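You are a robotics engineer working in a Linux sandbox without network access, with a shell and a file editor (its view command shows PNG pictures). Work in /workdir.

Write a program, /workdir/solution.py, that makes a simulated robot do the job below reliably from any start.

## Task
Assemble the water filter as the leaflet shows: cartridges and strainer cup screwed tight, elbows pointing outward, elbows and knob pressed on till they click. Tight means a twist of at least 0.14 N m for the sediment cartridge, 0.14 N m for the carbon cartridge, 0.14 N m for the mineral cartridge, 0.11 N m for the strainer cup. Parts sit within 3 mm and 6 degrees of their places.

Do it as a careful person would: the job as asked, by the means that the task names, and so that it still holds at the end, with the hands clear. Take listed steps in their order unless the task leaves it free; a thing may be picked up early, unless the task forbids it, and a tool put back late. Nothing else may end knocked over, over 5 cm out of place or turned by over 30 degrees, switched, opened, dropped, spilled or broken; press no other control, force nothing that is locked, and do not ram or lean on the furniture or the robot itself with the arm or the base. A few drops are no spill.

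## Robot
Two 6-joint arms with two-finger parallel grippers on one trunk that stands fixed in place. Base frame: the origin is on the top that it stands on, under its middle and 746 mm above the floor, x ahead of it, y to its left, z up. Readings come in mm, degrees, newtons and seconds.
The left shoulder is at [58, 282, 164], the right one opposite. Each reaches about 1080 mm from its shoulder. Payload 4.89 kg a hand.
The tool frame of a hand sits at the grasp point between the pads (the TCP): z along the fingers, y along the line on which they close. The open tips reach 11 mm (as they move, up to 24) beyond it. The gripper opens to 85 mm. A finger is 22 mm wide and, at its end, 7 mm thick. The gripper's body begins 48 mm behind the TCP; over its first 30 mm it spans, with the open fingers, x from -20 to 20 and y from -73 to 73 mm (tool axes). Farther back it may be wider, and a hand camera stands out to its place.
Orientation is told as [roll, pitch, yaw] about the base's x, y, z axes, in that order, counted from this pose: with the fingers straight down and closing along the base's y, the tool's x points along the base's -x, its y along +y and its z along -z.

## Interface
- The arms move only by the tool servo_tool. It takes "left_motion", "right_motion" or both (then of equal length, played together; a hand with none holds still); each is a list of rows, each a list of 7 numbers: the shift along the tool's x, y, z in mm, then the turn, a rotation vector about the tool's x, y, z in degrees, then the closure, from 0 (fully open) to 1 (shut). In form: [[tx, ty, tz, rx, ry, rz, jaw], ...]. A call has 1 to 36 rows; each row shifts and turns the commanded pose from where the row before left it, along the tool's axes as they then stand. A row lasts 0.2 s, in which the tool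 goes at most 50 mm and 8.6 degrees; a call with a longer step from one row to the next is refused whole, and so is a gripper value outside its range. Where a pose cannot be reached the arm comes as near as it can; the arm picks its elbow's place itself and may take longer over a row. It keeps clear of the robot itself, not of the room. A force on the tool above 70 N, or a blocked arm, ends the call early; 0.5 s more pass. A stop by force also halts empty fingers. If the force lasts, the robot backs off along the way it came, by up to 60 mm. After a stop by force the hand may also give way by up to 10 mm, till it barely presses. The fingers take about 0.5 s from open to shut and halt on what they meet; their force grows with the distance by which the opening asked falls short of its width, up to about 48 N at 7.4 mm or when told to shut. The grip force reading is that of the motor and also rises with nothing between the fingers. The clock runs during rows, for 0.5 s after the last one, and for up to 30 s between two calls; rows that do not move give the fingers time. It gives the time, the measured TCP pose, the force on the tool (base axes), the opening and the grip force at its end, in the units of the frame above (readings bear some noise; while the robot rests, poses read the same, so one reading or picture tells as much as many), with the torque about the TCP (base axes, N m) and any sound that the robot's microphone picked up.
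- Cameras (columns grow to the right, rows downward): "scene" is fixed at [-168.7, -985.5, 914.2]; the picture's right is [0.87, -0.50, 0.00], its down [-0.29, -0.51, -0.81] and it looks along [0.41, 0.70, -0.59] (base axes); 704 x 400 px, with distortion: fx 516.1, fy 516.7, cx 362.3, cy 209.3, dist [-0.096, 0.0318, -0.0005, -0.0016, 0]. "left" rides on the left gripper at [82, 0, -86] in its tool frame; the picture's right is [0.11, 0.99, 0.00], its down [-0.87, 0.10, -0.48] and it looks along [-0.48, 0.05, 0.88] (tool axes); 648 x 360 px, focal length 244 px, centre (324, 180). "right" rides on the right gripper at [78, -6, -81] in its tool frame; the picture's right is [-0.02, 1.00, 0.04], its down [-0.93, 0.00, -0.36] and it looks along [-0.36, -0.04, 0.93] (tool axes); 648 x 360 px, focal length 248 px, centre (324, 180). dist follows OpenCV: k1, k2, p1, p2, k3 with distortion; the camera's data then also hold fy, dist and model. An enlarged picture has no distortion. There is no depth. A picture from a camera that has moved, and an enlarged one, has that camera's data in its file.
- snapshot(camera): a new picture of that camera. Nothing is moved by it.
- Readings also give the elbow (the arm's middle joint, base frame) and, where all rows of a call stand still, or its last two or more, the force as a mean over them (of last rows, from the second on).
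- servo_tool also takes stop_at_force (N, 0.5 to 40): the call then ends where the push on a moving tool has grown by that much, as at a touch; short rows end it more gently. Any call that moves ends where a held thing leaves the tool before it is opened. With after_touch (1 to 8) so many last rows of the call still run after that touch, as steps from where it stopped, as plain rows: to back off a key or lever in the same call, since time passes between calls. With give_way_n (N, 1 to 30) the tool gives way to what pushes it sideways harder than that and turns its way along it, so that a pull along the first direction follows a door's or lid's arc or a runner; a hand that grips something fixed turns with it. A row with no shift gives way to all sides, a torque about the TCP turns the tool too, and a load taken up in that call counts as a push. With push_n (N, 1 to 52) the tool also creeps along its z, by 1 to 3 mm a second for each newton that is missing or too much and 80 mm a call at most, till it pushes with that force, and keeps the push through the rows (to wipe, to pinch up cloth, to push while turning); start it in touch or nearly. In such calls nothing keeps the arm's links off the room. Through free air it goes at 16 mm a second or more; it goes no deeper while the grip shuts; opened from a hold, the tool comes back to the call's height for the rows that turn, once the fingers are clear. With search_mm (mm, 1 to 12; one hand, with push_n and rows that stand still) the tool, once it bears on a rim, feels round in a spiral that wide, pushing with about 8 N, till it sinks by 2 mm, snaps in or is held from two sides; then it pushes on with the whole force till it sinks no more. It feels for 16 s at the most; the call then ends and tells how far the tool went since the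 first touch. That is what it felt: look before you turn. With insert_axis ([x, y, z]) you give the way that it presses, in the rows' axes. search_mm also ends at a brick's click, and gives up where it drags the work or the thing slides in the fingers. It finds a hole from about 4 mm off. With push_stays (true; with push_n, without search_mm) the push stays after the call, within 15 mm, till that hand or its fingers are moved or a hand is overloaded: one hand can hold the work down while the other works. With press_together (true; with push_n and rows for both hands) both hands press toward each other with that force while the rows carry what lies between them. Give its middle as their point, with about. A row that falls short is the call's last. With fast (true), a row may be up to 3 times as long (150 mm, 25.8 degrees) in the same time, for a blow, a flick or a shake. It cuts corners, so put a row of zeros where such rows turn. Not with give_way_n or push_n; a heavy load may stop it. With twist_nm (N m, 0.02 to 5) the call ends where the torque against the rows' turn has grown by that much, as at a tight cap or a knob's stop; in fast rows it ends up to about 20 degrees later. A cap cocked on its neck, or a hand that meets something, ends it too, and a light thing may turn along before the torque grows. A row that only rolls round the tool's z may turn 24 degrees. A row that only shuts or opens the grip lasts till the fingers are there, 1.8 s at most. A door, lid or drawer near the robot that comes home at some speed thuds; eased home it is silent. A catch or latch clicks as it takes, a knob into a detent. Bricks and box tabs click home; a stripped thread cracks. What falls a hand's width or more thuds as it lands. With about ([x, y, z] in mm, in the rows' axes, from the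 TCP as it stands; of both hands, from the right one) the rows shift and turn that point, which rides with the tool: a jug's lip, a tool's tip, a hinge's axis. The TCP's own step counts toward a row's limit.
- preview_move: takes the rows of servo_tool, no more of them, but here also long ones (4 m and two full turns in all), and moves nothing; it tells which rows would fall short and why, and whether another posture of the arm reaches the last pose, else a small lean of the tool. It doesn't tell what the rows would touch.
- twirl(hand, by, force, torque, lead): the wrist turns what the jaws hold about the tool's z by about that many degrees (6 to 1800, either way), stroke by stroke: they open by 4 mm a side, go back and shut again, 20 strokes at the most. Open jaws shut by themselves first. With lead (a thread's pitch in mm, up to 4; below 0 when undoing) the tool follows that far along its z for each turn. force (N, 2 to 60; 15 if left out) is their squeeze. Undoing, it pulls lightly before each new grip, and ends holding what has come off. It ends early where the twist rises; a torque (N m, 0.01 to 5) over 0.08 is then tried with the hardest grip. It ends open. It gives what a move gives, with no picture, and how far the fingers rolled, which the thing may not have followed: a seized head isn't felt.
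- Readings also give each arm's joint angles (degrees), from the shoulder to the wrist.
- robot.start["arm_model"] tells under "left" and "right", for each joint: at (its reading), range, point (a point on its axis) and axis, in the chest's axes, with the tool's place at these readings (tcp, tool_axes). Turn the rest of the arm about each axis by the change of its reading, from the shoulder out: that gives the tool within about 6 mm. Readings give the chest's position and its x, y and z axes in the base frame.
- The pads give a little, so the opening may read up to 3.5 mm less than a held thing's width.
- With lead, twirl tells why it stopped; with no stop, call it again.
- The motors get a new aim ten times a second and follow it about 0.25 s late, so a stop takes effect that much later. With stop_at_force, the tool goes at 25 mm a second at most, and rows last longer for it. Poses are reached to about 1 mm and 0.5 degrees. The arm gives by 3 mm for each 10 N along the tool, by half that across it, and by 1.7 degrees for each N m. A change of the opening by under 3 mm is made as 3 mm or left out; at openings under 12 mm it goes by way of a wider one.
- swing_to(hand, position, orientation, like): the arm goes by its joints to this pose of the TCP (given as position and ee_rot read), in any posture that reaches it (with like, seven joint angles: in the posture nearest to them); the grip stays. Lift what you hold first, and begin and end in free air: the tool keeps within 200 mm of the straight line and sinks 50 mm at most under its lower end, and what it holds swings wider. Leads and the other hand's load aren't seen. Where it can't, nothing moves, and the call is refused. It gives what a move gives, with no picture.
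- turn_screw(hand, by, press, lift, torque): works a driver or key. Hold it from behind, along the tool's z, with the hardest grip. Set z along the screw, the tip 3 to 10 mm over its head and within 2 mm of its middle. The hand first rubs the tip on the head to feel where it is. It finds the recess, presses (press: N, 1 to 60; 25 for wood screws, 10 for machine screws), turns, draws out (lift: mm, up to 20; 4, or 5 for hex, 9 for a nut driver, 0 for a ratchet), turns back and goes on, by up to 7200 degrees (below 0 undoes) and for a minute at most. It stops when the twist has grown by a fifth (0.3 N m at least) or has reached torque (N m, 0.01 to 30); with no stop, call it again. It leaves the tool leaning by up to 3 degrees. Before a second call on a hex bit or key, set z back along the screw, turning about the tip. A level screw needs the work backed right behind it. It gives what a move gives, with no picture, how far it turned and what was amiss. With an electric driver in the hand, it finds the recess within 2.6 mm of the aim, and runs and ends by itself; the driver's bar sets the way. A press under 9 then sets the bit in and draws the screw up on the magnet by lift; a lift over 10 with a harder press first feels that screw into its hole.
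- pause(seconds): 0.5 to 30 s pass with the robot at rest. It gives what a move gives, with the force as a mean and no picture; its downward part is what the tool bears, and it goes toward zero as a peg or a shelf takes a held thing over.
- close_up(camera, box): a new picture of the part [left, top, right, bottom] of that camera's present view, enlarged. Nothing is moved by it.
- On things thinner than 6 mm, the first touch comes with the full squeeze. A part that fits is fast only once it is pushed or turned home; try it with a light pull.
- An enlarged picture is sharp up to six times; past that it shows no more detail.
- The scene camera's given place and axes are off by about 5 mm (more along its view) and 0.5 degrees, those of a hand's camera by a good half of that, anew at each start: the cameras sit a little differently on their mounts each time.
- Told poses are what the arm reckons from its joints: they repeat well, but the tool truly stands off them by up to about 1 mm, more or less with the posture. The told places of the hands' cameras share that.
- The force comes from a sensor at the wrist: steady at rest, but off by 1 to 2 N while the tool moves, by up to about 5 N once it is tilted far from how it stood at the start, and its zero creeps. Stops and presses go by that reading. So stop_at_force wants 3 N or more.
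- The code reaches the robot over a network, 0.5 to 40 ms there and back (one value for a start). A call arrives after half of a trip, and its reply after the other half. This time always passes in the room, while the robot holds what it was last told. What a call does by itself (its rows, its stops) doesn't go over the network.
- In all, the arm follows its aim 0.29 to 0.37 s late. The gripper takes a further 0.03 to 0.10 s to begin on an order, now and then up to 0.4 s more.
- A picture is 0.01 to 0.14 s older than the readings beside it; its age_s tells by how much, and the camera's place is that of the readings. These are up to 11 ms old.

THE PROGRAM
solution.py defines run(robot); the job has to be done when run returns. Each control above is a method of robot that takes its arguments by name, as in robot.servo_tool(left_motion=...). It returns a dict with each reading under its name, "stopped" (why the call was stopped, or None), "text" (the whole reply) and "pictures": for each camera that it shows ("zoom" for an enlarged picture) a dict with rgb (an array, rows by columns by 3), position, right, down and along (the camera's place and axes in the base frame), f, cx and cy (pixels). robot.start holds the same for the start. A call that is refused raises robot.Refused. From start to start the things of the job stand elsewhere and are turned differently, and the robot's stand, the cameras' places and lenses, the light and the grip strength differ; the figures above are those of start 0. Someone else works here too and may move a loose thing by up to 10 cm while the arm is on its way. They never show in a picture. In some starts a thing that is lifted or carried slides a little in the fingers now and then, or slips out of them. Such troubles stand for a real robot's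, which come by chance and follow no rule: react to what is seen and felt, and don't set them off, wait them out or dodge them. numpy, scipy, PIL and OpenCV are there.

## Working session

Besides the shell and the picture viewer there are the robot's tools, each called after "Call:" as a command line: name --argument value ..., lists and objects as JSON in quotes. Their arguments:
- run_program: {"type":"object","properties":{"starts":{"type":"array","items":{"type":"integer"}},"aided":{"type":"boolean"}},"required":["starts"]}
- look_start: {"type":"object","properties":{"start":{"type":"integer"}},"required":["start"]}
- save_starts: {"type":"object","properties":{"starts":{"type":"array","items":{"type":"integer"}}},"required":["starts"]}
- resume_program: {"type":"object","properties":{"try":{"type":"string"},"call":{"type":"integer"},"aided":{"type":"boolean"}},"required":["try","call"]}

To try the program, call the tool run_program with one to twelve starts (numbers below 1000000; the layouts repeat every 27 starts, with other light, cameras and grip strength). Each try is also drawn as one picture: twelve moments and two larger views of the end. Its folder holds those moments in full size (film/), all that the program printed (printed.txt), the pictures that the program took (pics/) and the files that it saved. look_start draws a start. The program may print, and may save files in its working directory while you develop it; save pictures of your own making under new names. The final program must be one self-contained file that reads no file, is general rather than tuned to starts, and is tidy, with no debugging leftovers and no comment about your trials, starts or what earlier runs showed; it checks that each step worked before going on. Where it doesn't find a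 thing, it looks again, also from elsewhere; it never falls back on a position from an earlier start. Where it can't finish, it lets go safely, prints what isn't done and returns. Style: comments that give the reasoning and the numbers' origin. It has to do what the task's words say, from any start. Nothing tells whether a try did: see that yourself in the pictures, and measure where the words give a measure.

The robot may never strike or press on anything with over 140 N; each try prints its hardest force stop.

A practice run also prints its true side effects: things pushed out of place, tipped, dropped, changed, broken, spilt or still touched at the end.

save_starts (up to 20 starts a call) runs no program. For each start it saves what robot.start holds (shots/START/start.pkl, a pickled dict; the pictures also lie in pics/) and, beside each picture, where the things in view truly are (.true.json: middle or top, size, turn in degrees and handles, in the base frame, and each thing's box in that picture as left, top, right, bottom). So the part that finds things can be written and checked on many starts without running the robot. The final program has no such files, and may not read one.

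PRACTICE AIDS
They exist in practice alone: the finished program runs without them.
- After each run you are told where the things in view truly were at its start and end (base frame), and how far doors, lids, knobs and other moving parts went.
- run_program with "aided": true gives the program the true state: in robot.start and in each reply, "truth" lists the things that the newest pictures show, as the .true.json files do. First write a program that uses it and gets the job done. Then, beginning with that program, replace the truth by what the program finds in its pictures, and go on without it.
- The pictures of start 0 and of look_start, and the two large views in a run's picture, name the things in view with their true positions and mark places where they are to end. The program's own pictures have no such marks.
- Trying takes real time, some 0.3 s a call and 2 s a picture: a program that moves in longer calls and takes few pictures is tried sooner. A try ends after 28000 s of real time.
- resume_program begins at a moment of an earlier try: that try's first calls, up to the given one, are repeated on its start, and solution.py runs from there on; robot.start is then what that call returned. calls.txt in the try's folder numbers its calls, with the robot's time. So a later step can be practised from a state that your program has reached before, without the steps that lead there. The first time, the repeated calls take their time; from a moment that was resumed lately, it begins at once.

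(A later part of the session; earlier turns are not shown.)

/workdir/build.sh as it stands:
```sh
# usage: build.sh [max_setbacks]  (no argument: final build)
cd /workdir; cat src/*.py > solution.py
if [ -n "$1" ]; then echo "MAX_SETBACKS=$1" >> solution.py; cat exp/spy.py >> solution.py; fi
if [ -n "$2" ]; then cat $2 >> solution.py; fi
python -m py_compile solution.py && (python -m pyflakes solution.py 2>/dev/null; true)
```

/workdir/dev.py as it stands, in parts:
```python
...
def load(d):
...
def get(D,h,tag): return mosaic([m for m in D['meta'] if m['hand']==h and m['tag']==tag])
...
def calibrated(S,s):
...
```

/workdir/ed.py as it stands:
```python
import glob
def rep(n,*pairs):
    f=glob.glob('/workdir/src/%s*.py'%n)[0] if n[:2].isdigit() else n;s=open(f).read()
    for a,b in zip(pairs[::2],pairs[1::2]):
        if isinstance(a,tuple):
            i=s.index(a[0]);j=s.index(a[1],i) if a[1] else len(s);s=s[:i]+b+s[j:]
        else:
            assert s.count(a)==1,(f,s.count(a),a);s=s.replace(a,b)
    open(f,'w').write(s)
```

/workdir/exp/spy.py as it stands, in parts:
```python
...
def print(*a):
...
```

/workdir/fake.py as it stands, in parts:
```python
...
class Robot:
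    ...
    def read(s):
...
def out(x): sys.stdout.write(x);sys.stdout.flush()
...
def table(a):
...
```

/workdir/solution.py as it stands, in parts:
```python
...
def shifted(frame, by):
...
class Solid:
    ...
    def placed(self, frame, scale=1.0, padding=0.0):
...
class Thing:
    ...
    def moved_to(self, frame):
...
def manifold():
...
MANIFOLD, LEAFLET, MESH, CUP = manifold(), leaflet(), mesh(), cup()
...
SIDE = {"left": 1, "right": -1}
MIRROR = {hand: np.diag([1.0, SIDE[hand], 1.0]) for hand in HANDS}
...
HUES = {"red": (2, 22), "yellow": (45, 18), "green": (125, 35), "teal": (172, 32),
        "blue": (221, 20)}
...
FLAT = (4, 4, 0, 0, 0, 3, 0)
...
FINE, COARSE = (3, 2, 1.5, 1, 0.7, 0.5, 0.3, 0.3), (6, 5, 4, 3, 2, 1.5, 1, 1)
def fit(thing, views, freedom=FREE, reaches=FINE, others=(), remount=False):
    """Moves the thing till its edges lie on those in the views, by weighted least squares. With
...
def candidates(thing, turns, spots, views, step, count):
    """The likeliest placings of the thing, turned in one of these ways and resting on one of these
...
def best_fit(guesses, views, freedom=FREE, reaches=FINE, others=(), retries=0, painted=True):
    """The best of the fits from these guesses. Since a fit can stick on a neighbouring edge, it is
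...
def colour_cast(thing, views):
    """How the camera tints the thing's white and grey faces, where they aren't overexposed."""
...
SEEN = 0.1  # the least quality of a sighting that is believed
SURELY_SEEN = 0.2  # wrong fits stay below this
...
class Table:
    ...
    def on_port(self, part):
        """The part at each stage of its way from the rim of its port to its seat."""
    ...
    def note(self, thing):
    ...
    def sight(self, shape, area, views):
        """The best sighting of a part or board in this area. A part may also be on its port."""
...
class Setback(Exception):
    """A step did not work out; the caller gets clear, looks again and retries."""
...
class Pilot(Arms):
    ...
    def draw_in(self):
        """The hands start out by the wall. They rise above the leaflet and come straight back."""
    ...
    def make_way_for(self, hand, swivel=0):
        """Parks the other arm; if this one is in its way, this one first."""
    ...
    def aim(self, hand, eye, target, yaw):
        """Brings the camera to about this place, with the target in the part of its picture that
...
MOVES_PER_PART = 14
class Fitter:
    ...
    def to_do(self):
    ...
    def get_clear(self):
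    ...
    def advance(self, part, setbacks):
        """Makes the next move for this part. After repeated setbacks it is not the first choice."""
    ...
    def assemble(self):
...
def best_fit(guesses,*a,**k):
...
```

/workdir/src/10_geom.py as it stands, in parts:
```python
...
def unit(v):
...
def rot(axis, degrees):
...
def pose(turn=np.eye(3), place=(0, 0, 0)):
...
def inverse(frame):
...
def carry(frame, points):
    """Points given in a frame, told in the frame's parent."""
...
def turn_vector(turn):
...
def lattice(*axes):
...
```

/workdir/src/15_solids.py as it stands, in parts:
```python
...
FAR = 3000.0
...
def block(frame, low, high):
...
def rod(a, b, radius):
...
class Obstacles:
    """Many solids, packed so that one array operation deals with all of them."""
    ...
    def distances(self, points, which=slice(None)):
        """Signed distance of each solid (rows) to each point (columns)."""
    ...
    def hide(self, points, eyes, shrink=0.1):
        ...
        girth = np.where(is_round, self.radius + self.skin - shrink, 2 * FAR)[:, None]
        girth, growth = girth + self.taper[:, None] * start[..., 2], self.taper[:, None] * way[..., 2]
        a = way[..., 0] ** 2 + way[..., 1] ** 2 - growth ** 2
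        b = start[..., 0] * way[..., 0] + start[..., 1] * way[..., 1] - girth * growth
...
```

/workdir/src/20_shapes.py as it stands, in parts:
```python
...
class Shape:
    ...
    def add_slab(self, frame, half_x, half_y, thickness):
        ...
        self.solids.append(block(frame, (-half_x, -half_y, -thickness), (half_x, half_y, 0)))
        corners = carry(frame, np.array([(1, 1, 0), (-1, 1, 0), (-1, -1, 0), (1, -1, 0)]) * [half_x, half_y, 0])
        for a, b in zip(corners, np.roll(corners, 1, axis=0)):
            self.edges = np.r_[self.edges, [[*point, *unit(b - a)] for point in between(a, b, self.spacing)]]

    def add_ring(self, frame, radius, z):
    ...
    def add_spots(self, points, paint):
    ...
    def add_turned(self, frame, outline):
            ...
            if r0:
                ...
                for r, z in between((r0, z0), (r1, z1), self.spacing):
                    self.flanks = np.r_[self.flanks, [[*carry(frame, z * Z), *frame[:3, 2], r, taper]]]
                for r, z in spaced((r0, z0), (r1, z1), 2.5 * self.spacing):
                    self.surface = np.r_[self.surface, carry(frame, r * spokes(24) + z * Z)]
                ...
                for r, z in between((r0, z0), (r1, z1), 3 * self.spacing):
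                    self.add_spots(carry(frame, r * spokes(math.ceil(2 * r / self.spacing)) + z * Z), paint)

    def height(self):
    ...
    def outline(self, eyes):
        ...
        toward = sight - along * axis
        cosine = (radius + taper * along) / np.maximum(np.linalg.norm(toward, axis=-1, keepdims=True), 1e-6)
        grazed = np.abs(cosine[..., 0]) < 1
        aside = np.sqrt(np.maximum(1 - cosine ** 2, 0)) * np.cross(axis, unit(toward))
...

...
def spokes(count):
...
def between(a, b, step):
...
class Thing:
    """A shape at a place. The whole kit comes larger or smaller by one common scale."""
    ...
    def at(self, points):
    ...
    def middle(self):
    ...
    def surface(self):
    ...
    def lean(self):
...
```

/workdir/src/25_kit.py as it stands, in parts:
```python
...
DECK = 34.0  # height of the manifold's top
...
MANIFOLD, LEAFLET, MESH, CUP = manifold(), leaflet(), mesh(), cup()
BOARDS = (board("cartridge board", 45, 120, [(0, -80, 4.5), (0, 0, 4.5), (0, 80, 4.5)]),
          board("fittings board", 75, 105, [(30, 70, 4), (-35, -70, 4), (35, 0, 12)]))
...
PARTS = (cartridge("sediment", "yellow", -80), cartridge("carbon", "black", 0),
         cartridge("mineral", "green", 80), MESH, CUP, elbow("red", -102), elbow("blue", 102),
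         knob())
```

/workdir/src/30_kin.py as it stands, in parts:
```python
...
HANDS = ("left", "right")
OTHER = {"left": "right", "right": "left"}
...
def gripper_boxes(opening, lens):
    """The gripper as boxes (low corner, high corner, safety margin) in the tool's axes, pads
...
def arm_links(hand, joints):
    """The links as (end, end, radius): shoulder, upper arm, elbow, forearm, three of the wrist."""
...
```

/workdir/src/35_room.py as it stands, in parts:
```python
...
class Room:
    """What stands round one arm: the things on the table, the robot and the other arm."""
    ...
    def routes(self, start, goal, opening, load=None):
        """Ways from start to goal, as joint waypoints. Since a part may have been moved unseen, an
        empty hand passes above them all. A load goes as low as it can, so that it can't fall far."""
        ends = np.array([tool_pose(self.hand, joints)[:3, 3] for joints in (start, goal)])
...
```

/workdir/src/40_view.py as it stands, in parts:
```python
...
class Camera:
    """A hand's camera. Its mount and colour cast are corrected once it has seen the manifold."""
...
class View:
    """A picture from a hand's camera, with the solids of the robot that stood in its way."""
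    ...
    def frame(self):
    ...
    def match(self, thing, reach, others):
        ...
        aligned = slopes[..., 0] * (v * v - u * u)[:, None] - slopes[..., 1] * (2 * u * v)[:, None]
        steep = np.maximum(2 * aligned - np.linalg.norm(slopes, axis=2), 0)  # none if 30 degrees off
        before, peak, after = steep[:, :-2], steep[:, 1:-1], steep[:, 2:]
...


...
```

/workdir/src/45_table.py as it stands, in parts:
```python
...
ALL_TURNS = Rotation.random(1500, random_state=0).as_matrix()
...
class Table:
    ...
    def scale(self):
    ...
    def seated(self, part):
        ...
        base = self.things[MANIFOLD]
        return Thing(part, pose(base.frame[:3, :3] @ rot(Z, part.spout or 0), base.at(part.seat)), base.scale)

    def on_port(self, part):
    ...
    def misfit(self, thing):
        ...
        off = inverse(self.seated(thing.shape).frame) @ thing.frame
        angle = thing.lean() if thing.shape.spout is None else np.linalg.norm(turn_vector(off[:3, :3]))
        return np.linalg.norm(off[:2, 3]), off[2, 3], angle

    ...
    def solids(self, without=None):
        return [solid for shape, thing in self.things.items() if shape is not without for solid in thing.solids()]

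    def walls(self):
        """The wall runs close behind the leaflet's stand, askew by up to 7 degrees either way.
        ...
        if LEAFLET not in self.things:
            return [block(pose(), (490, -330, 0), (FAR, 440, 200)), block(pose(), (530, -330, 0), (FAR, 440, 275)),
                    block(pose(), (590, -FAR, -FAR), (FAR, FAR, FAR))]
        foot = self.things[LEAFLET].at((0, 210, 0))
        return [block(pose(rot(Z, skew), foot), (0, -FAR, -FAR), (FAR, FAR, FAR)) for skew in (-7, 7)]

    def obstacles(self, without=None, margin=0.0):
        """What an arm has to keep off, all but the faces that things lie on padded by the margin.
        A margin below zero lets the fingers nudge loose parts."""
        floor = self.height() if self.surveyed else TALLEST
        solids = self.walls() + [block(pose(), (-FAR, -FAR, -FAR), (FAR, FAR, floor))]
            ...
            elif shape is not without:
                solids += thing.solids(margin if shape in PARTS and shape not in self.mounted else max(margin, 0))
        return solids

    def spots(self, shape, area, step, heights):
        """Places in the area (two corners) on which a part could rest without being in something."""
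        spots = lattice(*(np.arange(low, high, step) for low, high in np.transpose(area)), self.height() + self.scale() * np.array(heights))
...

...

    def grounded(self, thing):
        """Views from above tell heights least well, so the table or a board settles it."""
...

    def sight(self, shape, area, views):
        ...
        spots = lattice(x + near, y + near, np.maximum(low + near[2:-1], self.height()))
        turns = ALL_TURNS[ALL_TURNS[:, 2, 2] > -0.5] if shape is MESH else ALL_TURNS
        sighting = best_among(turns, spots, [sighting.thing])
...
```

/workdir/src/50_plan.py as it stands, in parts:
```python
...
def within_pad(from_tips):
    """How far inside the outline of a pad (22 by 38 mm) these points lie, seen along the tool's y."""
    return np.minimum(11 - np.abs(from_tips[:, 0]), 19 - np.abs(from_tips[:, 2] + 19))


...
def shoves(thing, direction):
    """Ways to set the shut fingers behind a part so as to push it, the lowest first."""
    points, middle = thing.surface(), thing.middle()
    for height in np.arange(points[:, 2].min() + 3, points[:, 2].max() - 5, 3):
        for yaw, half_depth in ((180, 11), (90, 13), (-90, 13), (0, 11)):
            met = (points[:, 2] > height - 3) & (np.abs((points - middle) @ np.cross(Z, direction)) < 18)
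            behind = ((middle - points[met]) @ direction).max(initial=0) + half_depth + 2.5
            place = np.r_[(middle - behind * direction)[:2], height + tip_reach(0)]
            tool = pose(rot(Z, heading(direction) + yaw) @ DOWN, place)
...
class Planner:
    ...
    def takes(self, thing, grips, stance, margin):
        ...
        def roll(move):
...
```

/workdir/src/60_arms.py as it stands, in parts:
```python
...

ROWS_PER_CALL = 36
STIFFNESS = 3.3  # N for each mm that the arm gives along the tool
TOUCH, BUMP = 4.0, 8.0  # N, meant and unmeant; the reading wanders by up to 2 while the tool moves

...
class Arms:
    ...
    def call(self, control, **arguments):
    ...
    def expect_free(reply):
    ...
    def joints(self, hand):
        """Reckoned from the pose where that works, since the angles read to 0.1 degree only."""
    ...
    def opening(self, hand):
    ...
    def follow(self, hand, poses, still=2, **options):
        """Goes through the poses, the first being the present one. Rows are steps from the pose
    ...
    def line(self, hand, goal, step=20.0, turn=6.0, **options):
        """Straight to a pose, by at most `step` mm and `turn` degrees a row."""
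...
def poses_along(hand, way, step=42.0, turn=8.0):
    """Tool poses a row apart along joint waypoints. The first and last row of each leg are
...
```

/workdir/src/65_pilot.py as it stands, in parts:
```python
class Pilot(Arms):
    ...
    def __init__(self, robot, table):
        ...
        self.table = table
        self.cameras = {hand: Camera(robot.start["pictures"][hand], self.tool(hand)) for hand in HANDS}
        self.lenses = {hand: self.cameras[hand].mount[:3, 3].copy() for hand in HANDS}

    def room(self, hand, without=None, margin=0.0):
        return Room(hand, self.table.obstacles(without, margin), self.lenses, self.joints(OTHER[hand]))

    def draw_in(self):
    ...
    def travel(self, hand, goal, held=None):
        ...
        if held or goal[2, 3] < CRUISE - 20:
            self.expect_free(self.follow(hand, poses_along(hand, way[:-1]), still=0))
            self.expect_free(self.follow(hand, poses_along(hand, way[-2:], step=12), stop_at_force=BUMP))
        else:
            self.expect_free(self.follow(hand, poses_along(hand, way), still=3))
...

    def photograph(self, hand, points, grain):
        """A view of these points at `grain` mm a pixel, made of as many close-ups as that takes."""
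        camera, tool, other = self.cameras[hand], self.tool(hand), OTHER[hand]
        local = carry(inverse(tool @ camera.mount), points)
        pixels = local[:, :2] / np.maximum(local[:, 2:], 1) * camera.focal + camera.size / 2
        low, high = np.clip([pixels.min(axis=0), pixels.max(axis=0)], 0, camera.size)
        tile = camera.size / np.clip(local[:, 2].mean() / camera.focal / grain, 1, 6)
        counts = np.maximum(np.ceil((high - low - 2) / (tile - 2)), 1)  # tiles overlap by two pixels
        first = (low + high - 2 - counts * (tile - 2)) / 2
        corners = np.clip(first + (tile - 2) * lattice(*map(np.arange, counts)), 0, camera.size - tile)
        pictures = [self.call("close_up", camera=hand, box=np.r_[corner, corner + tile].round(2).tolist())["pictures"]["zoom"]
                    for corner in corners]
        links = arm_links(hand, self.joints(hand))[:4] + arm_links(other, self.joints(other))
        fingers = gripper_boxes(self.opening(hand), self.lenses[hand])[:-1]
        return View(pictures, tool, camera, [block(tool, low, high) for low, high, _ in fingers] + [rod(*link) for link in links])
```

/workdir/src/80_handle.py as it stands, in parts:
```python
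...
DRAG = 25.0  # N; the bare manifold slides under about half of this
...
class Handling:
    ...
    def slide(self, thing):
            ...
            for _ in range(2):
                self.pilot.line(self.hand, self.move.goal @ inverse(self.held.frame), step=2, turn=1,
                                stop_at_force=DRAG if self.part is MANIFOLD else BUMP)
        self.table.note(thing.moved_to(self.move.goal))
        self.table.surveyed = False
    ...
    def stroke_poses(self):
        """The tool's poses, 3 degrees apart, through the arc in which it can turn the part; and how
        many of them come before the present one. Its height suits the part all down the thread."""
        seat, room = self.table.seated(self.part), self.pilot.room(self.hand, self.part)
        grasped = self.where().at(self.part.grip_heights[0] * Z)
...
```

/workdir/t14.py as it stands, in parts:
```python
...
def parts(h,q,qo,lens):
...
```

```bash
cd /workdir && cat > /tmp/e1.py <<'EOF'
import sys; sys.path.insert(0,'/workdir')
from ed import rep
rep('15', '''        girth, growth = girth + self.taper[:, None] * start[..., 2], self.taper[:, None] * way[..., 2]
''','''        girth = girth + self.taper[:, None] * start[..., 2]
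        growth = self.taper[:, None] * way[..., 2]
''')
rep('20', '''        corners = carry(frame, np.array([(1, 1, 0), (-1, 1, 0), (-1, -1, 0), (1, -1, 0)]) * [half_x, half_y, 0])
        for a, b in zip(corners, np.roll(corners, 1, axis=0)):
            self.edges = np.r_[self.edges, [[*point, *unit(b - a)] for point in between(a, b, self.spacing)]]
''','''        signs = ((1, 1), (-1, 1), (-1, -1), (1, -1))
        corners = carry(frame, [(x * half_x, y * half_y, 0) for x, y in signs])
        for a, b in zip(corners, np.roll(corners, 1, axis=0)):
            edge = [[*point, *unit(b - a)] for point in between(a, b, self.spacing)]
            self.edges = np.r_[self.edges, edge]
''',
'''                    self.flanks = np.r_[self.flanks, [[*carry(frame, z * Z), *frame[:3, 2], r, taper]]]
''','''                    flank = [*carry(frame, z * Z), *frame[:3, 2], r, taper]
                    self.flanks = np.r_[self.flanks, [flank]]
''',
'''                    self.add_spots(carry(frame, r * spokes(math.ceil(2 * r / self.spacing)) + z * Z), paint)
''','''                    circle = r * spokes(math.ceil(2 * r / self.spacing))
                    self.add_spots(carry(frame, circle + z * Z), paint)
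''',
'''        cosine = (radius + taper * along) / np.maximum(np.linalg.norm(toward, axis=-1, keepdims=True), 1e-6)
''','''        distance = np.maximum(np.linalg.norm(toward, axis=-1, keepdims=True), 1e-6)
        cosine = (radius + taper * along) / distance
''')
rep('35', '''empty hand passes above them all. A load goes as low as it can, so that it can't fall far."""''',
 '''empty hand passes above them all. A load goes as low as it can, so as not to fall far."""''')
rep('40', '''axis=2), 0)  # none if 30 degrees off''','''axis=2), 0)  # 0 if 30 degrees off''')
rep('45', '''        return Thing(part, pose(base.frame[:3, :3] @ rot(Z, part.spout or 0), base.at(part.seat)), base.scale)
''','''        turn = base.frame[:3, :3] @ rot(Z, part.spout or 0)
        return Thing(part, pose(turn, base.at(part.seat)), base.scale)
''',
'''        angle = thing.lean() if thing.shape.spout is None else np.linalg.norm(turn_vector(off[:3, :3]))
''','''        is_round = thing.shape.spout is None
        angle = thing.lean() if is_round else np.linalg.norm(turn_vector(off[:3, :3]))
''',
'''        return [solid for shape, thing in self.things.items() if shape is not without for solid in thing.solids()]
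''','''        return [solid for shape, thing in self.things.items() if shape is not without
                for solid in thing.solids()]
''',
'''            return [block(pose(), (490, -330, 0), (FAR, 440, 200)), block(pose(), (530, -330, 0), (FAR, 440, 275)),
''','''            return [block(pose(), (490, -330, 0), (FAR, 440, 200)),
                    block(pose(), (530, -330, 0), (FAR, 440, 275)),
''',
'''        return [block(pose(rot(Z, skew), foot), (0, -FAR, -FAR), (FAR, FAR, FAR)) for skew in (-7, 7)]
''','''        return [block(pose(rot(Z, skew), foot), (0, -FAR, -FAR), (FAR, FAR, FAR))
                for skew in (-7, 7)]
''',
'''        """What an arm has to keep off, all but the faces that things lie on padded by the margin.
        A margin below zero lets the fingers nudge loose parts."""
''','''        """What an arm has to keep off, padded by the margin except where things lie on it.
        A margin below zero lets the fingers nudge loose parts."""
''',
'''                solids += thing.solids(margin if shape in PARTS and shape not in self.mounted else max(margin, 0))
''','''                is_loose = shape in PARTS and shape not in self.mounted
                solids += thing.solids(margin if is_loose else max(margin, 0))
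''',
('        """Places in the area (two corners)','    def grounded'),
'''        """Places in the area (two corners) on which a part could rest, clear of other things."""
        xs, ys = (np.arange(low, high, step) for low, high in np.transpose(area))
        spots = lattice(xs, ys, self.height() + self.scale() * np.array(heights))
        on_deck = Obstacles(self.things[MANIFOLD].solids()[:1]).distances(spots)[0] < 8
        spots = spots[on_deck | (spots[:, 2] < self.height() + DECK / 2)]
        for other in self.things.keys() - {shape, *BOARDS}:
            clear = Obstacles(self.things[other].solids()).distances(spots + 8 * Z).min(axis=0)
            spots = spots[clear > 0]
        return spots

    def is_possible(self, thing):
        """Whether the thing would stick neither in the table nor in another thing."""
        others = Obstacles([solid for other in self.things.keys() - {thing.shape, *BOARDS}
                            for solid in self.things[other].solids()])
        return (thing.surface()[:, 2].min() > self.height() - 4
                and np.mean(others.distances(thing.surface()).min(axis=0) < 0) < 0.15)

''',
'''        turns = ALL_TURNS[ALL_TURNS[:, 2, 2] > -0.5]''','''        # The mesh's two ends look alike, and a fall would leave it lying, not on its head.
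        turns = ALL_TURNS[ALL_TURNS[:, 2, 2] > -0.5]''')
rep('50', '''    """How far inside the outline of a pad (22 by 38 mm) these points lie, seen along the tool's y."""''',
'''    """How far inside a pad's outline (22 by 38 mm) these points lie, seen along the tool's y."""''',
'''    points, middle = thing.surface(), thing.middle()
    for height in np.arange(points[:, 2].min() + 3, points[:, 2].max() - 5, 3):
        for yaw, half_depth in ((180, 11), (90, 13), (-90, 13), (0, 11)):
            met = (points[:, 2] > height - 3) & (np.abs((points - middle) @ np.cross(Z, direction)) < 18)
''','''    points, middle = thing.surface(), thing.middle()
    in_line = np.abs((points - middle) @ np.cross(Z, direction)) < 18
    for height in np.arange(points[:, 2].min() + 3, points[:, 2].max() - 5, 3):
        met = in_line & (points[:, 2] > height - 3)
        for yaw, half_depth in ((180, 11), (90, 13), (-90, 13), (0, 11)):
''')
rep('65', '''        self.cameras = {hand: Camera(robot.start["pictures"][hand], self.tool(hand)) for hand in HANDS}
''','''        pictures = robot.start["pictures"]
        self.cameras = {hand: Camera(pictures[hand], self.tool(hand)) for hand in HANDS}
''',
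'''        return Room(hand, self.table.obstacles(without, margin), self.lenses, self.joints(OTHER[hand]))
''','''        things = self.table.obstacles(without, margin)
        return Room(hand, things, self.lenses, self.joints(OTHER[hand]))
''',
'''            self.expect_free(self.follow(hand, poses_along(hand, way[:-1]), still=0))
            self.expect_free(self.follow(hand, poses_along(hand, way[-2:], step=12), stop_at_force=BUMP))
''','''            flight, descent = poses_along(hand, way[:-1]), poses_along(hand, way[-2:], step=12)
            self.expect_free(self.follow(hand, flight, still=0))
            self.expect_free(self.follow(hand, descent, stop_at_force=BUMP))
''',
('    def photograph',''),
'''    def photograph(self, hand, points, grain):
        """A view of these points at `grain` mm a pixel, made of as many close-ups as that takes."""
        camera, tool, other = self.cameras[hand], self.tool(hand), OTHER[hand]
        local = carry(inverse(tool @ camera.mount), points)
        pixels = local[:, :2] / np.maximum(local[:, 2:], 1) * camera.focal + camera.size / 2
        low, high = np.clip([pixels.min(axis=0), pixels.max(axis=0)], 0, camera.size)
        tile = camera.size / np.clip(local[:, 2].mean() / camera.focal / grain, 1, SHARPEST_ZOOM)
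        pitch = tile - 2  # tiles overlap by two pixels
        counts = np.maximum(np.ceil((high - low - 2) / pitch), 1)
        corners = (low + high - 2 - counts * pitch) / 2 + pitch * lattice(*map(np.arange, counts))
        boxes = [np.r_[corner, corner + tile] for corner in corners.clip(0, camera.size - tile)]
        pictures = [self.call("close_up", camera=hand, box=box.tolist())["pictures"]["zoom"]
                    for box in np.round(boxes, 2)]
        links = arm_links(hand, self.joints(hand))[:4] + arm_links(other, self.joints(other))
        fingers = gripper_boxes(self.opening(hand), self.lenses[hand])[:-1]
        blockers = [block(tool, low, high) for low, high, _ in fingers]
        return View(pictures, tool, camera, blockers + [rod(*link) for link in links])
''')
rep('60','''ROWS_PER_CALL = 36
''','''ROWS_PER_CALL = 36
SHARPEST_ZOOM = 6
''')
rep('80','''                self.pilot.line(self.hand, self.move.goal @ inverse(self.held.frame), step=2, turn=1,
                                stop_at_force=DRAG if self.part is MANIFOLD else BUMP)
''','''                self.pilot.line(self.hand, self.move.goal @ inverse(self.held.frame), step=2,
                                turn=1, stop_at_force=DRAG if self.part is MANIFOLD else BUMP)
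''','''        """The tool's poses, 3 degrees apart, through the arc in which it can turn the part; and how
        many of them come before the present one. Its height suits the part all down the thread."""
''','''        """The tool's poses, 3 degrees apart, through the arc in which it can turn the part; and
        how many come before the present one. Their height suits the part all down the thread."""
''')
EOF
python /tmp/e1.py; awk 'length>100{print FILENAME": "FNR": "$0}' src/[1-6]*.py src/8*.py; grep -rn "tilt" shots/0/*.json shots/0/pics/*.json 2>/dev/null | head -2; ls shots | tr '\n' ' '
```

```text
src/80_handle.py: 133:         """Goes to that height above this pose of the tool, then slowly on till something touches."""
shots/0/pics/000_left.true.json:1:{"time_s": 0.0, "things": [{"name": "filter manifold", "centre": [309.0, -2.0, 20.0], "size": [274.0, 149.0, 52.0], "yaw": -70.0, "tilt": 0, "foot_top_z": [-6.0, 46.0]}, {"name": "mesh strainer", "centre": [475.0, -176.0, 11.0], "size": [15.0, 15.0, 33.0], "yaw": 179.0, "tilt": 0, "foot_top_z": [-6.0, 28.0]}, {"name": "sediment cartridge", "centre": [324.0, 240.0, 28.0], "size": [50.0, 50.0, 114.0], "yaw": 23.0, "tilt": 90, "foot_top_z": [-1.0, 57.0]}, {"name": "carbon cartridge", "centre": [422.0, 214.0, 28.0], "size": [50.0, 50.0, 114.0], "yaw": -57.0, "tilt": 90, "foot_top_z": [-1.0, 57.0], "box": [259, 0, 313, 40]}, {"name": "mineral cartridge", "centre": [220.0, 213.0, 61.0], "size": [50.0, 50.0, 114.0], "yaw": -12.0, "tilt": 0, "foot_top_z": [4.0, 118.0]}, {"name": "strainer cup", "centre": [299.0, -188.0, 21.0], "size": [35.0, 35.0, 44.0], "yaw": 100.0, "tilt": 93, "foot_top_z": [2.0, 40.0]}, {"name": "red elbow", "centre": [465.0, -276.0, 5.0], "size": [35.0, 24.0, 39.0], "yaw": -78.0, "tilt": 94, "foot_top_z":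 [-10.0, 21.0]}, {"name": "blue elbow", "centre": [396.0, -221.0, 14.0], "size": [35.0, 24.0, 39.0], "yaw": 94.0, "tilt": 94, "foot_top_z": [-1.0, 30.0]}, {"name": "flow knob", "centre": [247.0, -242.0, 17.0], "size": [31.0, 31.0, 27.0], "yaw": 75.0, "tilt": 0, "foot_top_z": [4.0, 31.0]}, {"name": "water filter leaflet", "centre": [591.0, 4.0, 127.0], "size": [420.0, 193.0, 265.0], "yaw": -86.0, "tilt": 0, "foot_top_z": [-6.0, 260.0], "box": [0, 24, 279, 260]}, {"name": "cartridge board", "centre": [305.0, 219.0, 3.0], "size": [93.0, 249.0, 18.0], "yaw": -86.0, "tilt": 0, "foot_top_z": [-6.0, 12.0]}]}
shots/0/pics/000_right.true.json:1:{"time_s": 0.0, "things": [{"name": "filter manifold", "centre": [309.0, -2.0, 20.0], "size": [274.0, 149.0, 52.0], "yaw": -70.0, "tilt": 0, "foot_top_z": [-6.0, 46.0]}, {"name": "mesh strainer", "centre": [475.0, -176.0, 11.0], "size": [15.0, 15.0, 33.0], "yaw": 179.0, "tilt": 0, "foot_top_z": [-6.0, 28.0]}, {"name": "sediment cartridge", "centre": [324.0, 240.0, 28.0], "size": [50.0, 50.0, 114.0], "yaw": 23.0, "tilt": 90, "foot_top_z": [-1.0, 57.0]}, {"name": "carbon cartridge", "centre": [422.0, 214.0, 28.0], "size": [50.0, 50.0, 114.0], "yaw": -57.0, "tilt": 90, "foot_top_z": [-1.0, 57.0]}, {"name": "mineral cartridge", "centre": [220.0, 213.0, 61.0], "size": [50.0, 50.0, 114.0], "yaw": -12.0, "tilt": 0, "foot_top_z": [4.0, 118.0]}, {"name": "strainer cup", "centre": [299.0, -188.0, 21.0], "size": [35.0, 35.0, 44.0], "yaw": 100.0, "tilt": 93, "foot_top_z": [2.0, 40.0]}, {"name": "red elbow", "centre": [465.0, -276.0, 5.0], "size": [35.0, 24.0, 39.0], "yaw": -78.0, "tilt": 94, "foot_top_z": [-10.0, 21.0]}, {"name": "blue elbow", "centre": [396.0, -221.0, 14.0], "size": [35.0, 24.0, 39.0], "yaw": 94.0, "tilt": 94, "foot_top_z": [-1.0, 30.0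]}, {"name": "flow knob", "centre": [247.0, -242.0, 17.0], "size": [31.0, 31.0, 27.0], "yaw": 75.0, "tilt": 0, "foot_top_z": [4.0, 31.0]}, {"name": "water filter leaflet", "centre": [591.0, 4.0, 127.0], "size": [420.0, 193.0, 265.0], "yaw": -86.0, "tilt": 0, "foot_top_z": [-6.0, 260.0], "box": [462, 0, 648, 143]}, {"name": "cartridge board", "centre": [305.0, 219.0, 3.0], "size": [93.0, 249.0, 18.0], "yaw": -86.0, "tilt": 0, "foot_top_z": [-6.0, 12.0]}]}
0 1 10 11 12 13 14 15 16 17 18 19 2 20 21 22 23 24 25 26 27 28 3 4 5 54 6 7 8 9 
```

```bash
cd /workdir && python - <<'EOF'
import json,glob
names=['sediment cartridge','carbon cartridge','mineral cartridge','mesh strainer','strainer cup','red elbow','blue elbow','flow knob']
for s in list(range(29))+[54]:
    T={}
    for f in glob.glob(f'shots/{s}/pics/*.true.json'):
        for t in json.load(open(f))['things']: T[t['name']]=t
    m=T['filter manifold']
    print(s,m['centre'][:2],m['yaw'],'%.2f'%(m['size'][0]/264),[T[n]['tilt'] if n in T else None for n in names],[n for n in T if n not in names and 'board' not in n and 'filter' not in n])
EOF
```

```text
0 [309.0, -2.0] -70.0 1.04 [90, 90, 0, 0, 93, 94, 94, 0] []
1 [212.0, -68.0] 178.0 1.07 [0, 90, 89, 0, 92, 94, 94, 0] []
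2 [250.0, 117.0] 3.0 0.99 [0, 90, 98, 0, 92, 94, 94, 0] []
3 [290.0, 2.0] 81.0 1.00 [90, 90, 90, 0, 92, 94, 94, 0] []
4 [279.0, 88.0] 85.0 0.99 [90, 0, 90, 0, 92, 94, 94, 0] []
5 [327.0, 51.0] -7.0 0.97 [90, 90, 90, 0, 180, 116, 94, 0] []
6 [310.0, -25.0] -12.0 1.06 [0, 90, 90, 0, 92, 94, 94, 0] []
7 [288.0, 72.0] 75.0 1.05 [0, 0, 90, 0, 92, 94, 94, 0] []
8 [275.0, 138.0] 180.0 0.98 [90, 90, 90, 0, 92, 94, 94, 0] []
9 [294.0, 21.0] 177.0 0.97 [91, 90, 96, 0, 180, 95, 74, 0] []
10 [282.0, 137.0] 177.0 0.93 [0, 90, 90, 0, 107, 94, 91, 0] []
11 [241.0, -5.0] -173.0 1.03 [90, 90, 90, 0, 92, 94, 94, 0] []
12 [251.0, -28.0] -14.0 0.96 [98, 90, 0, 0, 92, 94, 113, 0] []
13 [289.0, -14.0] -101.0 0.97 [90, 90, 90, 0, 92, 94, 94, 0] []
14 [337.0, 28.0] 5.0 1.02 [90, 90, 90, 0, 91, 94, 94, 0] []
15 [316.0, -1.0] 157.0 1.04 [90, 90, None, 0, 92, 94, 94, 0] []
16 [221.0, -27.0] -29.0 0.94 [90, 90, 91, 0, 180, 94, 93, 0] []
17 [252.0, 28.0] -180.0 0.92 [90, 90, 90, 0, 92, 94, 94, None] []
18 [387.0, 41.0] -90.0 0.97 [96, 90, 91, 0, 92, 94, 94, 0] []
19 [319.0, 153.0] -88.0 1.00 [89, 90, 100, 0, 90, 94, 112, 0] []
20 [304.0, -64.0] 0.0 1.02 [90, 89, 98, 0, 92, 121, 94, 0] []
21 [271.0, 31.0] 154.0 0.98 [0, 90, 0, 0, 92, 94, 94, 0] []
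22 [302.0, 6.0] 7.0 1.02 [90, 90, 90, 0, 180, 94, 94, 0] []
23 [289.0, 56.0] 154.0 0.92 [0, 90, 82, 0, 92, 92, 94, 0] []
24 [299.0, 83.0] -84.0 1.01 [90, 90, 89, 0, 92, 94, 121, 0] []
25 [340.0, 46.0] 2.0 1.03 [90, 90, 0, 0, 92, 94, 92, 0] []
26 [327.0, 29.0] 167.0 1.02 [81, 98, 97, 0, 92, 94, 94, 0] []
27 [309.0, -2.0] -70.0 1.04 [90, 90, 0, 0, 93, 94, 94, 0] []
28 [212.0, -68.0] 178.0 1.07 [0, 90, 89, 0, 92, 94, 94, 0] []
54 [309.0, -2.0] -70.0 1.04 [90, 90, 0, 0, 93, 94, 94, 0] []
```

```bash
cd /workdir && cat > src/70_look.py <<'EOF'


# ---------------------------------------------------------------------------
# Looking
# ---------------------------------------------------------------------------

WORK_AREA = np.array([(60, -260), (560, 340)])  # between the arms; the manifold is looked for here
# Stations: the camera's place from the thing looked at, and the hand's yaw; for the left hand.
OVER_WORK_AREA = [((-20, 0, 450), 0), ((60, 90, 430), 60)]
BEFORE_LEAFLET = [((-230, 0, 360), 0), ((-180, 140, 400), -20)]
ROUND_MANIFOLD = [((0, 0, 300), -90), ((0, 150, 300), -20), ((-110, 0, 300), 10),
                  ((60, 0, 330), 90)]
ROUND_AREA = [((40, -210, 420), 80), ((170, 30, 420), 80), ((10, 0, 450), 80)]


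def around(thing, margin):
    """Points that a picture has to take in, to show the thing with a margin."""
    edges = thing.at(thing.shape.edges[::3, :3])
    return (edges[:, None] + margin * np.r_[spokes(4), [Z, -Z]]).reshape(-1, 3)


def plainness(part):
    """Colourless and small parts are looked for last, when fewer places are left for them."""
    return HUES.keys().isdisjoint(part.paints), -len(part.edges)


class Lookout:
    """Keeps the table up to date with the hands' cameras. The scene camera is of little use: it is
    far off, and often an arm stands in its way."""

    def __init__(self, pilot):
        self.pilot, self.table, self.calibrated = pilot, pilot.table, set()
        self.dice = np.random.default_rng(0)

    def tour(self, hand, target, stations, points, grain):
        """Views of the points, from each of the stations that the hand can reach."""
        self.pilot.make_way_for(hand)
        for eye, yaw in stations:
            if self.pilot.aim(hand, target + MIRROR[hand] @ eye, target, SIDE[hand] * yaw):
                yield self.pilot.photograph(hand, points, grain)

    def find_manifold(self):
        """At first the table is taken to lie about level with the robot's foot, and the kit to be
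        some percent small or large. Once height and scale are measured, they are kept."""
        known = self.table.things.get(MANIFOLD)
        height, scales = (self.table.height(), [known.scale]) if known else (-5, [0.95, 1.04])
        spots = lattice(*(np.arange(low + 70, high - 70, 7) for low, high in WORK_AREA.T), [height])
        turns = [rot(Z, yaw) for yaw in range(0, 360, 4)]
        middle, corners = np.r_[WORK_AREA.mean(axis=0), 0], lattice(*WORK_AREA.T, [0])
        for hand in HANDS:
            for view in self.tour(hand, middle, OVER_WORK_AREA, corners, 1.2):
                guesses = [known] if known else []
                for model in (Thing(MANIFOLD, pose(), scale) for scale in scales):
                    guesses += candidates(model, turns, spots, [view], 7, 5)
                freedom = (5, 5, 0, 0, 0, 3, 0 if known else 0.03)
                sighting = best_fit(guesses, [view], freedom, COARSE)
                if sighting.quality > (SEEN if self.table.mounted else 0.3):  # parts hide much of it
                    self.table.note(sighting.thing)
                    return
        raise Setback("the manifold is not to be seen")

    def find_leaflet(self, hand):
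        """It faces the robot from the back of the table, and tells where the wall is."""
        region = np.r_[lattice([400], [-330, 430], [0]), lattice([600], [-330, 430], [270])]
        views = list(self.tour(hand, np.array([520, 40, 60]), BEFORE_LEAFLET, region, 1.3))
        spots = lattice(np.arange(330, 651, 10), np.arange(-260, 361, 10), [self.table.height()])
        turns = [rot(Z, yaw) for yaw in range(-120, -59, 2)]
        if views:
            guesses = candidates(Thing(LEAFLET, pose(), 1), turns, spots, views, 10, 12)
            sighting = best_fit(guesses, views, FLAT, COARSE)
            if sighting.quality > SEEN:
                self.table.note(sighting.thing)

    def calibrate(self, hand):
        """The camera sits about 3 mm and 0.3 degrees off its told place, too much for the fits of
        this kit. Seen from several sides, the manifold shows where it truly sits."""
        base, stations = self.table.things[MANIFOLD], ROUND_MANIFOLD + ROUND_AREA
        views = list(self.tour(hand, base.frame[:3, 3], stations, around(base, 12), 0.55))
        if len(views) < 3:
            raise Setback("the manifold can't be seen from enough sides")
        reaches = (5, 5, 4, 4, 3, 3, 2, 2, 1.5, 1, 1, 0.7, 0.5, 0.5)
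        base = fit(base, views, (5, 5, 5, 0, 0, 3, 0.03), reaches, remount=True)
        self.pilot.cameras[hand].cast = colour_cast(base, views)
        self.table.note(base)
        self.calibrated.add(hand)

    def scan(self, x, y):
        """An area round this point, and views of it from three sides. The viewpoints differ a
        little from one time to the next, so that a wrong sighting does not come back."""
        hand = "left" if y > self.table.things[MANIFOLD].frame[1, 3] else "right"
        if hand not in self.calibrated:
            self.calibrate(hand)
        if LEAFLET not in self.table.things:
            self.find_leaflet(hand)
        middle = np.r_[self.dice.uniform(-15, 15, 2) + (x, y), 0]
        area = middle[:2] + np.array([(-290, -230), (270, 230)])
        return area, list(self.tour(hand, middle, ROUND_AREA, lattice(*area.T, [0]), 0.65))

    def survey(self):
        """Finds all loose things afresh: first beside the manifold, then what is still in doubt
        where it was last, from other viewpoints and farther out."""
        table, qualities = self.table, collections.defaultdict(lambda: SEEN)
        loose = [part for part in PARTS if part not in table.mounted]
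        last = {shape: table.things.pop(shape, None) for shape in (*loose, *BOARDS)}
        table.surveyed = False
        self.find_manifold()

        def in_doubt(shapes):
            return (shape for shape in shapes if qualities[shape] < SURELY_SEEN)

        def rounds():
            y = table.things[MANIFOLD].frame[1, 3]
            yield [(300, y + 225), (300, y - 225)]
            for part in filter(last.get, in_doubt(loose)):
                yield [np.clip(last[part].middle()[:2], (280, -520), (400, 520))]
            yield [(360, y + 90), (360, y - 90)]
            if any(part not in table.things for part in loose):
                yield [(380, 520), (380, -520)]

        for middles in itertools.takewhile(lambda _: any(in_doubt(loose)), rounds()):
            scans = [self.scan(*middle) for middle in middles]
            for shape in [*sorted(in_doubt(loose), key=plainness), *in_doubt(BOARDS)]:
                sightings = [table.sight(shape, area, views) for area, views in scans if views]
                best = max(sightings, key=lambda sighting: sighting.weight, default=None)
                if best and best.quality > qualities[shape]:
                    qualities[shape] = best.quality
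                    table.note(best.thing)
        table.surveyed = True

    def confirm(self, hand, guesses, freedom, grain, reaches=FINE):
        """A thing as a close-up shows it, near where it is thought to be."""
        shape = guesses[0].shape
        view = self.pilot.photograph(hand, around(guesses[0], 12), grain)
        sighting = best_fit(guesses, [view], freedom, reaches, self.table.solids(shape),
                            retries=4, painted=False)
        if sighting.quality < SEEN:
            raise Setback(f"the {shape.name} is not where it was thought to be")
        return sighting.thing

    def inspect(self, hand, shape):
        """A last look at a thing. One view can't tell its distance, so it keeps its height."""
        freedom, grain = (FLAT, 0.37) if shape is MANIFOLD else ((4, 4, 0.1, 2, 2, 8, 0), 0.25)
        self.table.note(self.confirm(hand, [self.table.things[shape]], freedom, grain))
        return self.table.things[shape]

    def inspect_seat(self, hand, part):
        """How a part sits on the manifold. Its port centres it, so one view tells its height."""
        freedom = (0.1, 0.1, 3, 1, 1, 8, 0)
        return self.confirm(hand, self.table.on_port(part), freedom, 0.25, FINE[2:])

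    def inspect_hold(self, hand, held):
        """How a part truly lies in the fingers, told in the tool's frame. The pads centre it along
        y and keep it from turning much except about y. That it has slid down between them is
        believed only if it fits clearly better, since that way runs nearly along the view."""
        tool = self.pilot.tool(hand)
        view = self.pilot.photograph(hand, around(held.moved_to(tool @ held.frame), 8), 0.2)
        view.tool, view.blockers = pose(), [solid.placed(inverse(tool)) for solid in view.blockers]
        steady = best_fit([held], [view], (2, 0.5, 0.3, 1.5, 4, 3, 0), retries=4, painted=False)
        downward = unit(tool[2, :3] * [-1, 0, -1])
        guesses = [held.moved_to(shifted(held.frame, way * downward)) for way in range(2, 24, 3)]
        slid = best_fit(guesses, [view], (2, 0.5, 1.5, 1.5, 6, 3, 0), retries=8, painted=False)
        sighting = slid if slid.quality > 1.3 * steady.quality else steady
        if sighting.quality < SEEN:
            raise Setback(f"the {held.shape.name} is not held as it should be")
        return sighting.thing
EOF
cat > /tmp/e2.py <<'EOF'
import sys; sys.path.insert(0,'/workdir')
from ed import rep
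rep('70','''                if sighting.quality > (SEEN if self.table.mounted else 0.3):  # parts hide much of it
''','''                if sighting.quality > (SEEN if self.table.mounted else 0.3):  # parts hide its edges
''')
rep('80','''"""Goes to that height above this pose of the tool, then slowly on till something touches."""''',
'''"""Goes to that height above this pose of the tool, then slowly on till it touches."""''')
rep('90','''MOVES_PER_PART = 14
''','''MOVES_PER_PART = 20  # a part takes three or four at most; the rest is for setbacks
''',
('    def assemble','def run'),
'''    def assemble(self):
        self.pilot.draw_in()
        moves, setbacks = collections.Counter(), collections.Counter()
        while self.to_do() and max(moves.values(), default=0) < MOVES_PER_PART:
            part = self.to_do()[0]
            try:
                self.advance(part, setbacks[part])
            except Setback as setback:
                print(f"Setback: {setback}.")
                setbacks[part] += 1
                self.table.surveyed = False
            moves[part] += part not in self.table.mounted
        self.get_clear()
        for hand in HANDS:
            self.pilot.make_way_for(hand)


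''',
'''    fitter.assemble()
''','''    try:
        fitter.assemble()
    except Setback as setback:
        print(f"The arms stay where they are: {setback}.")
''')
EOF
python /tmp/e2.py
python - <<'EOF'
import glob
for f in sorted(glob.glob('/workdir/src/*.py')):
    s=open(f).read().strip('\n')+'\n'
    open(f,'w').write(s if '00_' in f else '\n\n'+s)
EOF
sh build.sh; awk 'length>100{print FNR": "$0}' solution.py; python -m pycodestyle --max-line-length=100 solution.py 2>&1 | head; wc solution.py
export OMP_NUM_THREADS=1 OPENBLAS_NUM_THREADS=1; (python fake.py 9 10 &  python fake.py 11 12; wait)
```

```text
python3.13: No module named pycodestyle
  2133  12869 108326 solution.py
119 se:LsL ca:LsL mi:LsL me:R st:RlRsRarc48 re:RlRsR bl:RsL fl:L => ok 19s
10 se:LsL ca:LsL mi:Ll ma:RSLIDE[29s]Ls se:LsLL me:R st:RlRs ca:LlRLsarc45L re:Rl!4.0RsL mi:LsL bl:Rl!4.0Ls me:L35L st:Rs fl:R => ok 24s
Rarc48 re:RlLsR bl:LsL fl:RsR => ok 55s
12 ma:RSLIDE se:LsL ca:LsL mi:L me:R st:RsRarc45 re:RsR bl:RlRsR fl:RsR => ok 19s
```

```bash
cd /workdir && sh build.sh 6 && cat sm.sh ov.sh lg.sh
```

```text
# sm.sh run : setbacks and ends
for d in runs/$1_start*; do echo "== ${d#*start} moves $(grep -c ^MOVE $d/log.txt) $(grep ^END $d/log.txt)"; grep '^!!\|MISSING' $d/log.txt | grep -v 'is assembled' | cut -c1-130; done
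# ov.sh run_dir : overview without calls and survey details
grep -v '^    #' runs/$1/log.txt | awk '/^Traceback/{p=1} /^END/{p=0} !p' | grep -v "${2:-search\|calibrate\|leaflet\|find_mani\|inspect\|hold \|offer\|SURVEY\|screw \|sink\|arc \|press \|PREV}" | sed -e 's/\.0\([] ]\)/\1/g; s/-0\([] ]\)/0\1/g; s/ cartridge//; s/slant 0>0//; s/ w[0-9./]*$//' | uniq -f3 | cut -c1-130
# lg.sh run_dir from to : log lines between call numbers
awk -v a=$2 -v b=$3 '/^    #/{n=substr($1,2)+0} /^Traceback/{p=1} /^END/{p=0} !p && n>=a && n<=b' runs/$1/log.txt | sed -e 's/\.0\([] ]\)/\1/g; s/-0\([] ]\)/0\1/g; s/the \(left\|right\) tool //; s/stopped in row/ROW/; s/^ *//' | cut -c1-${4:-190}
```

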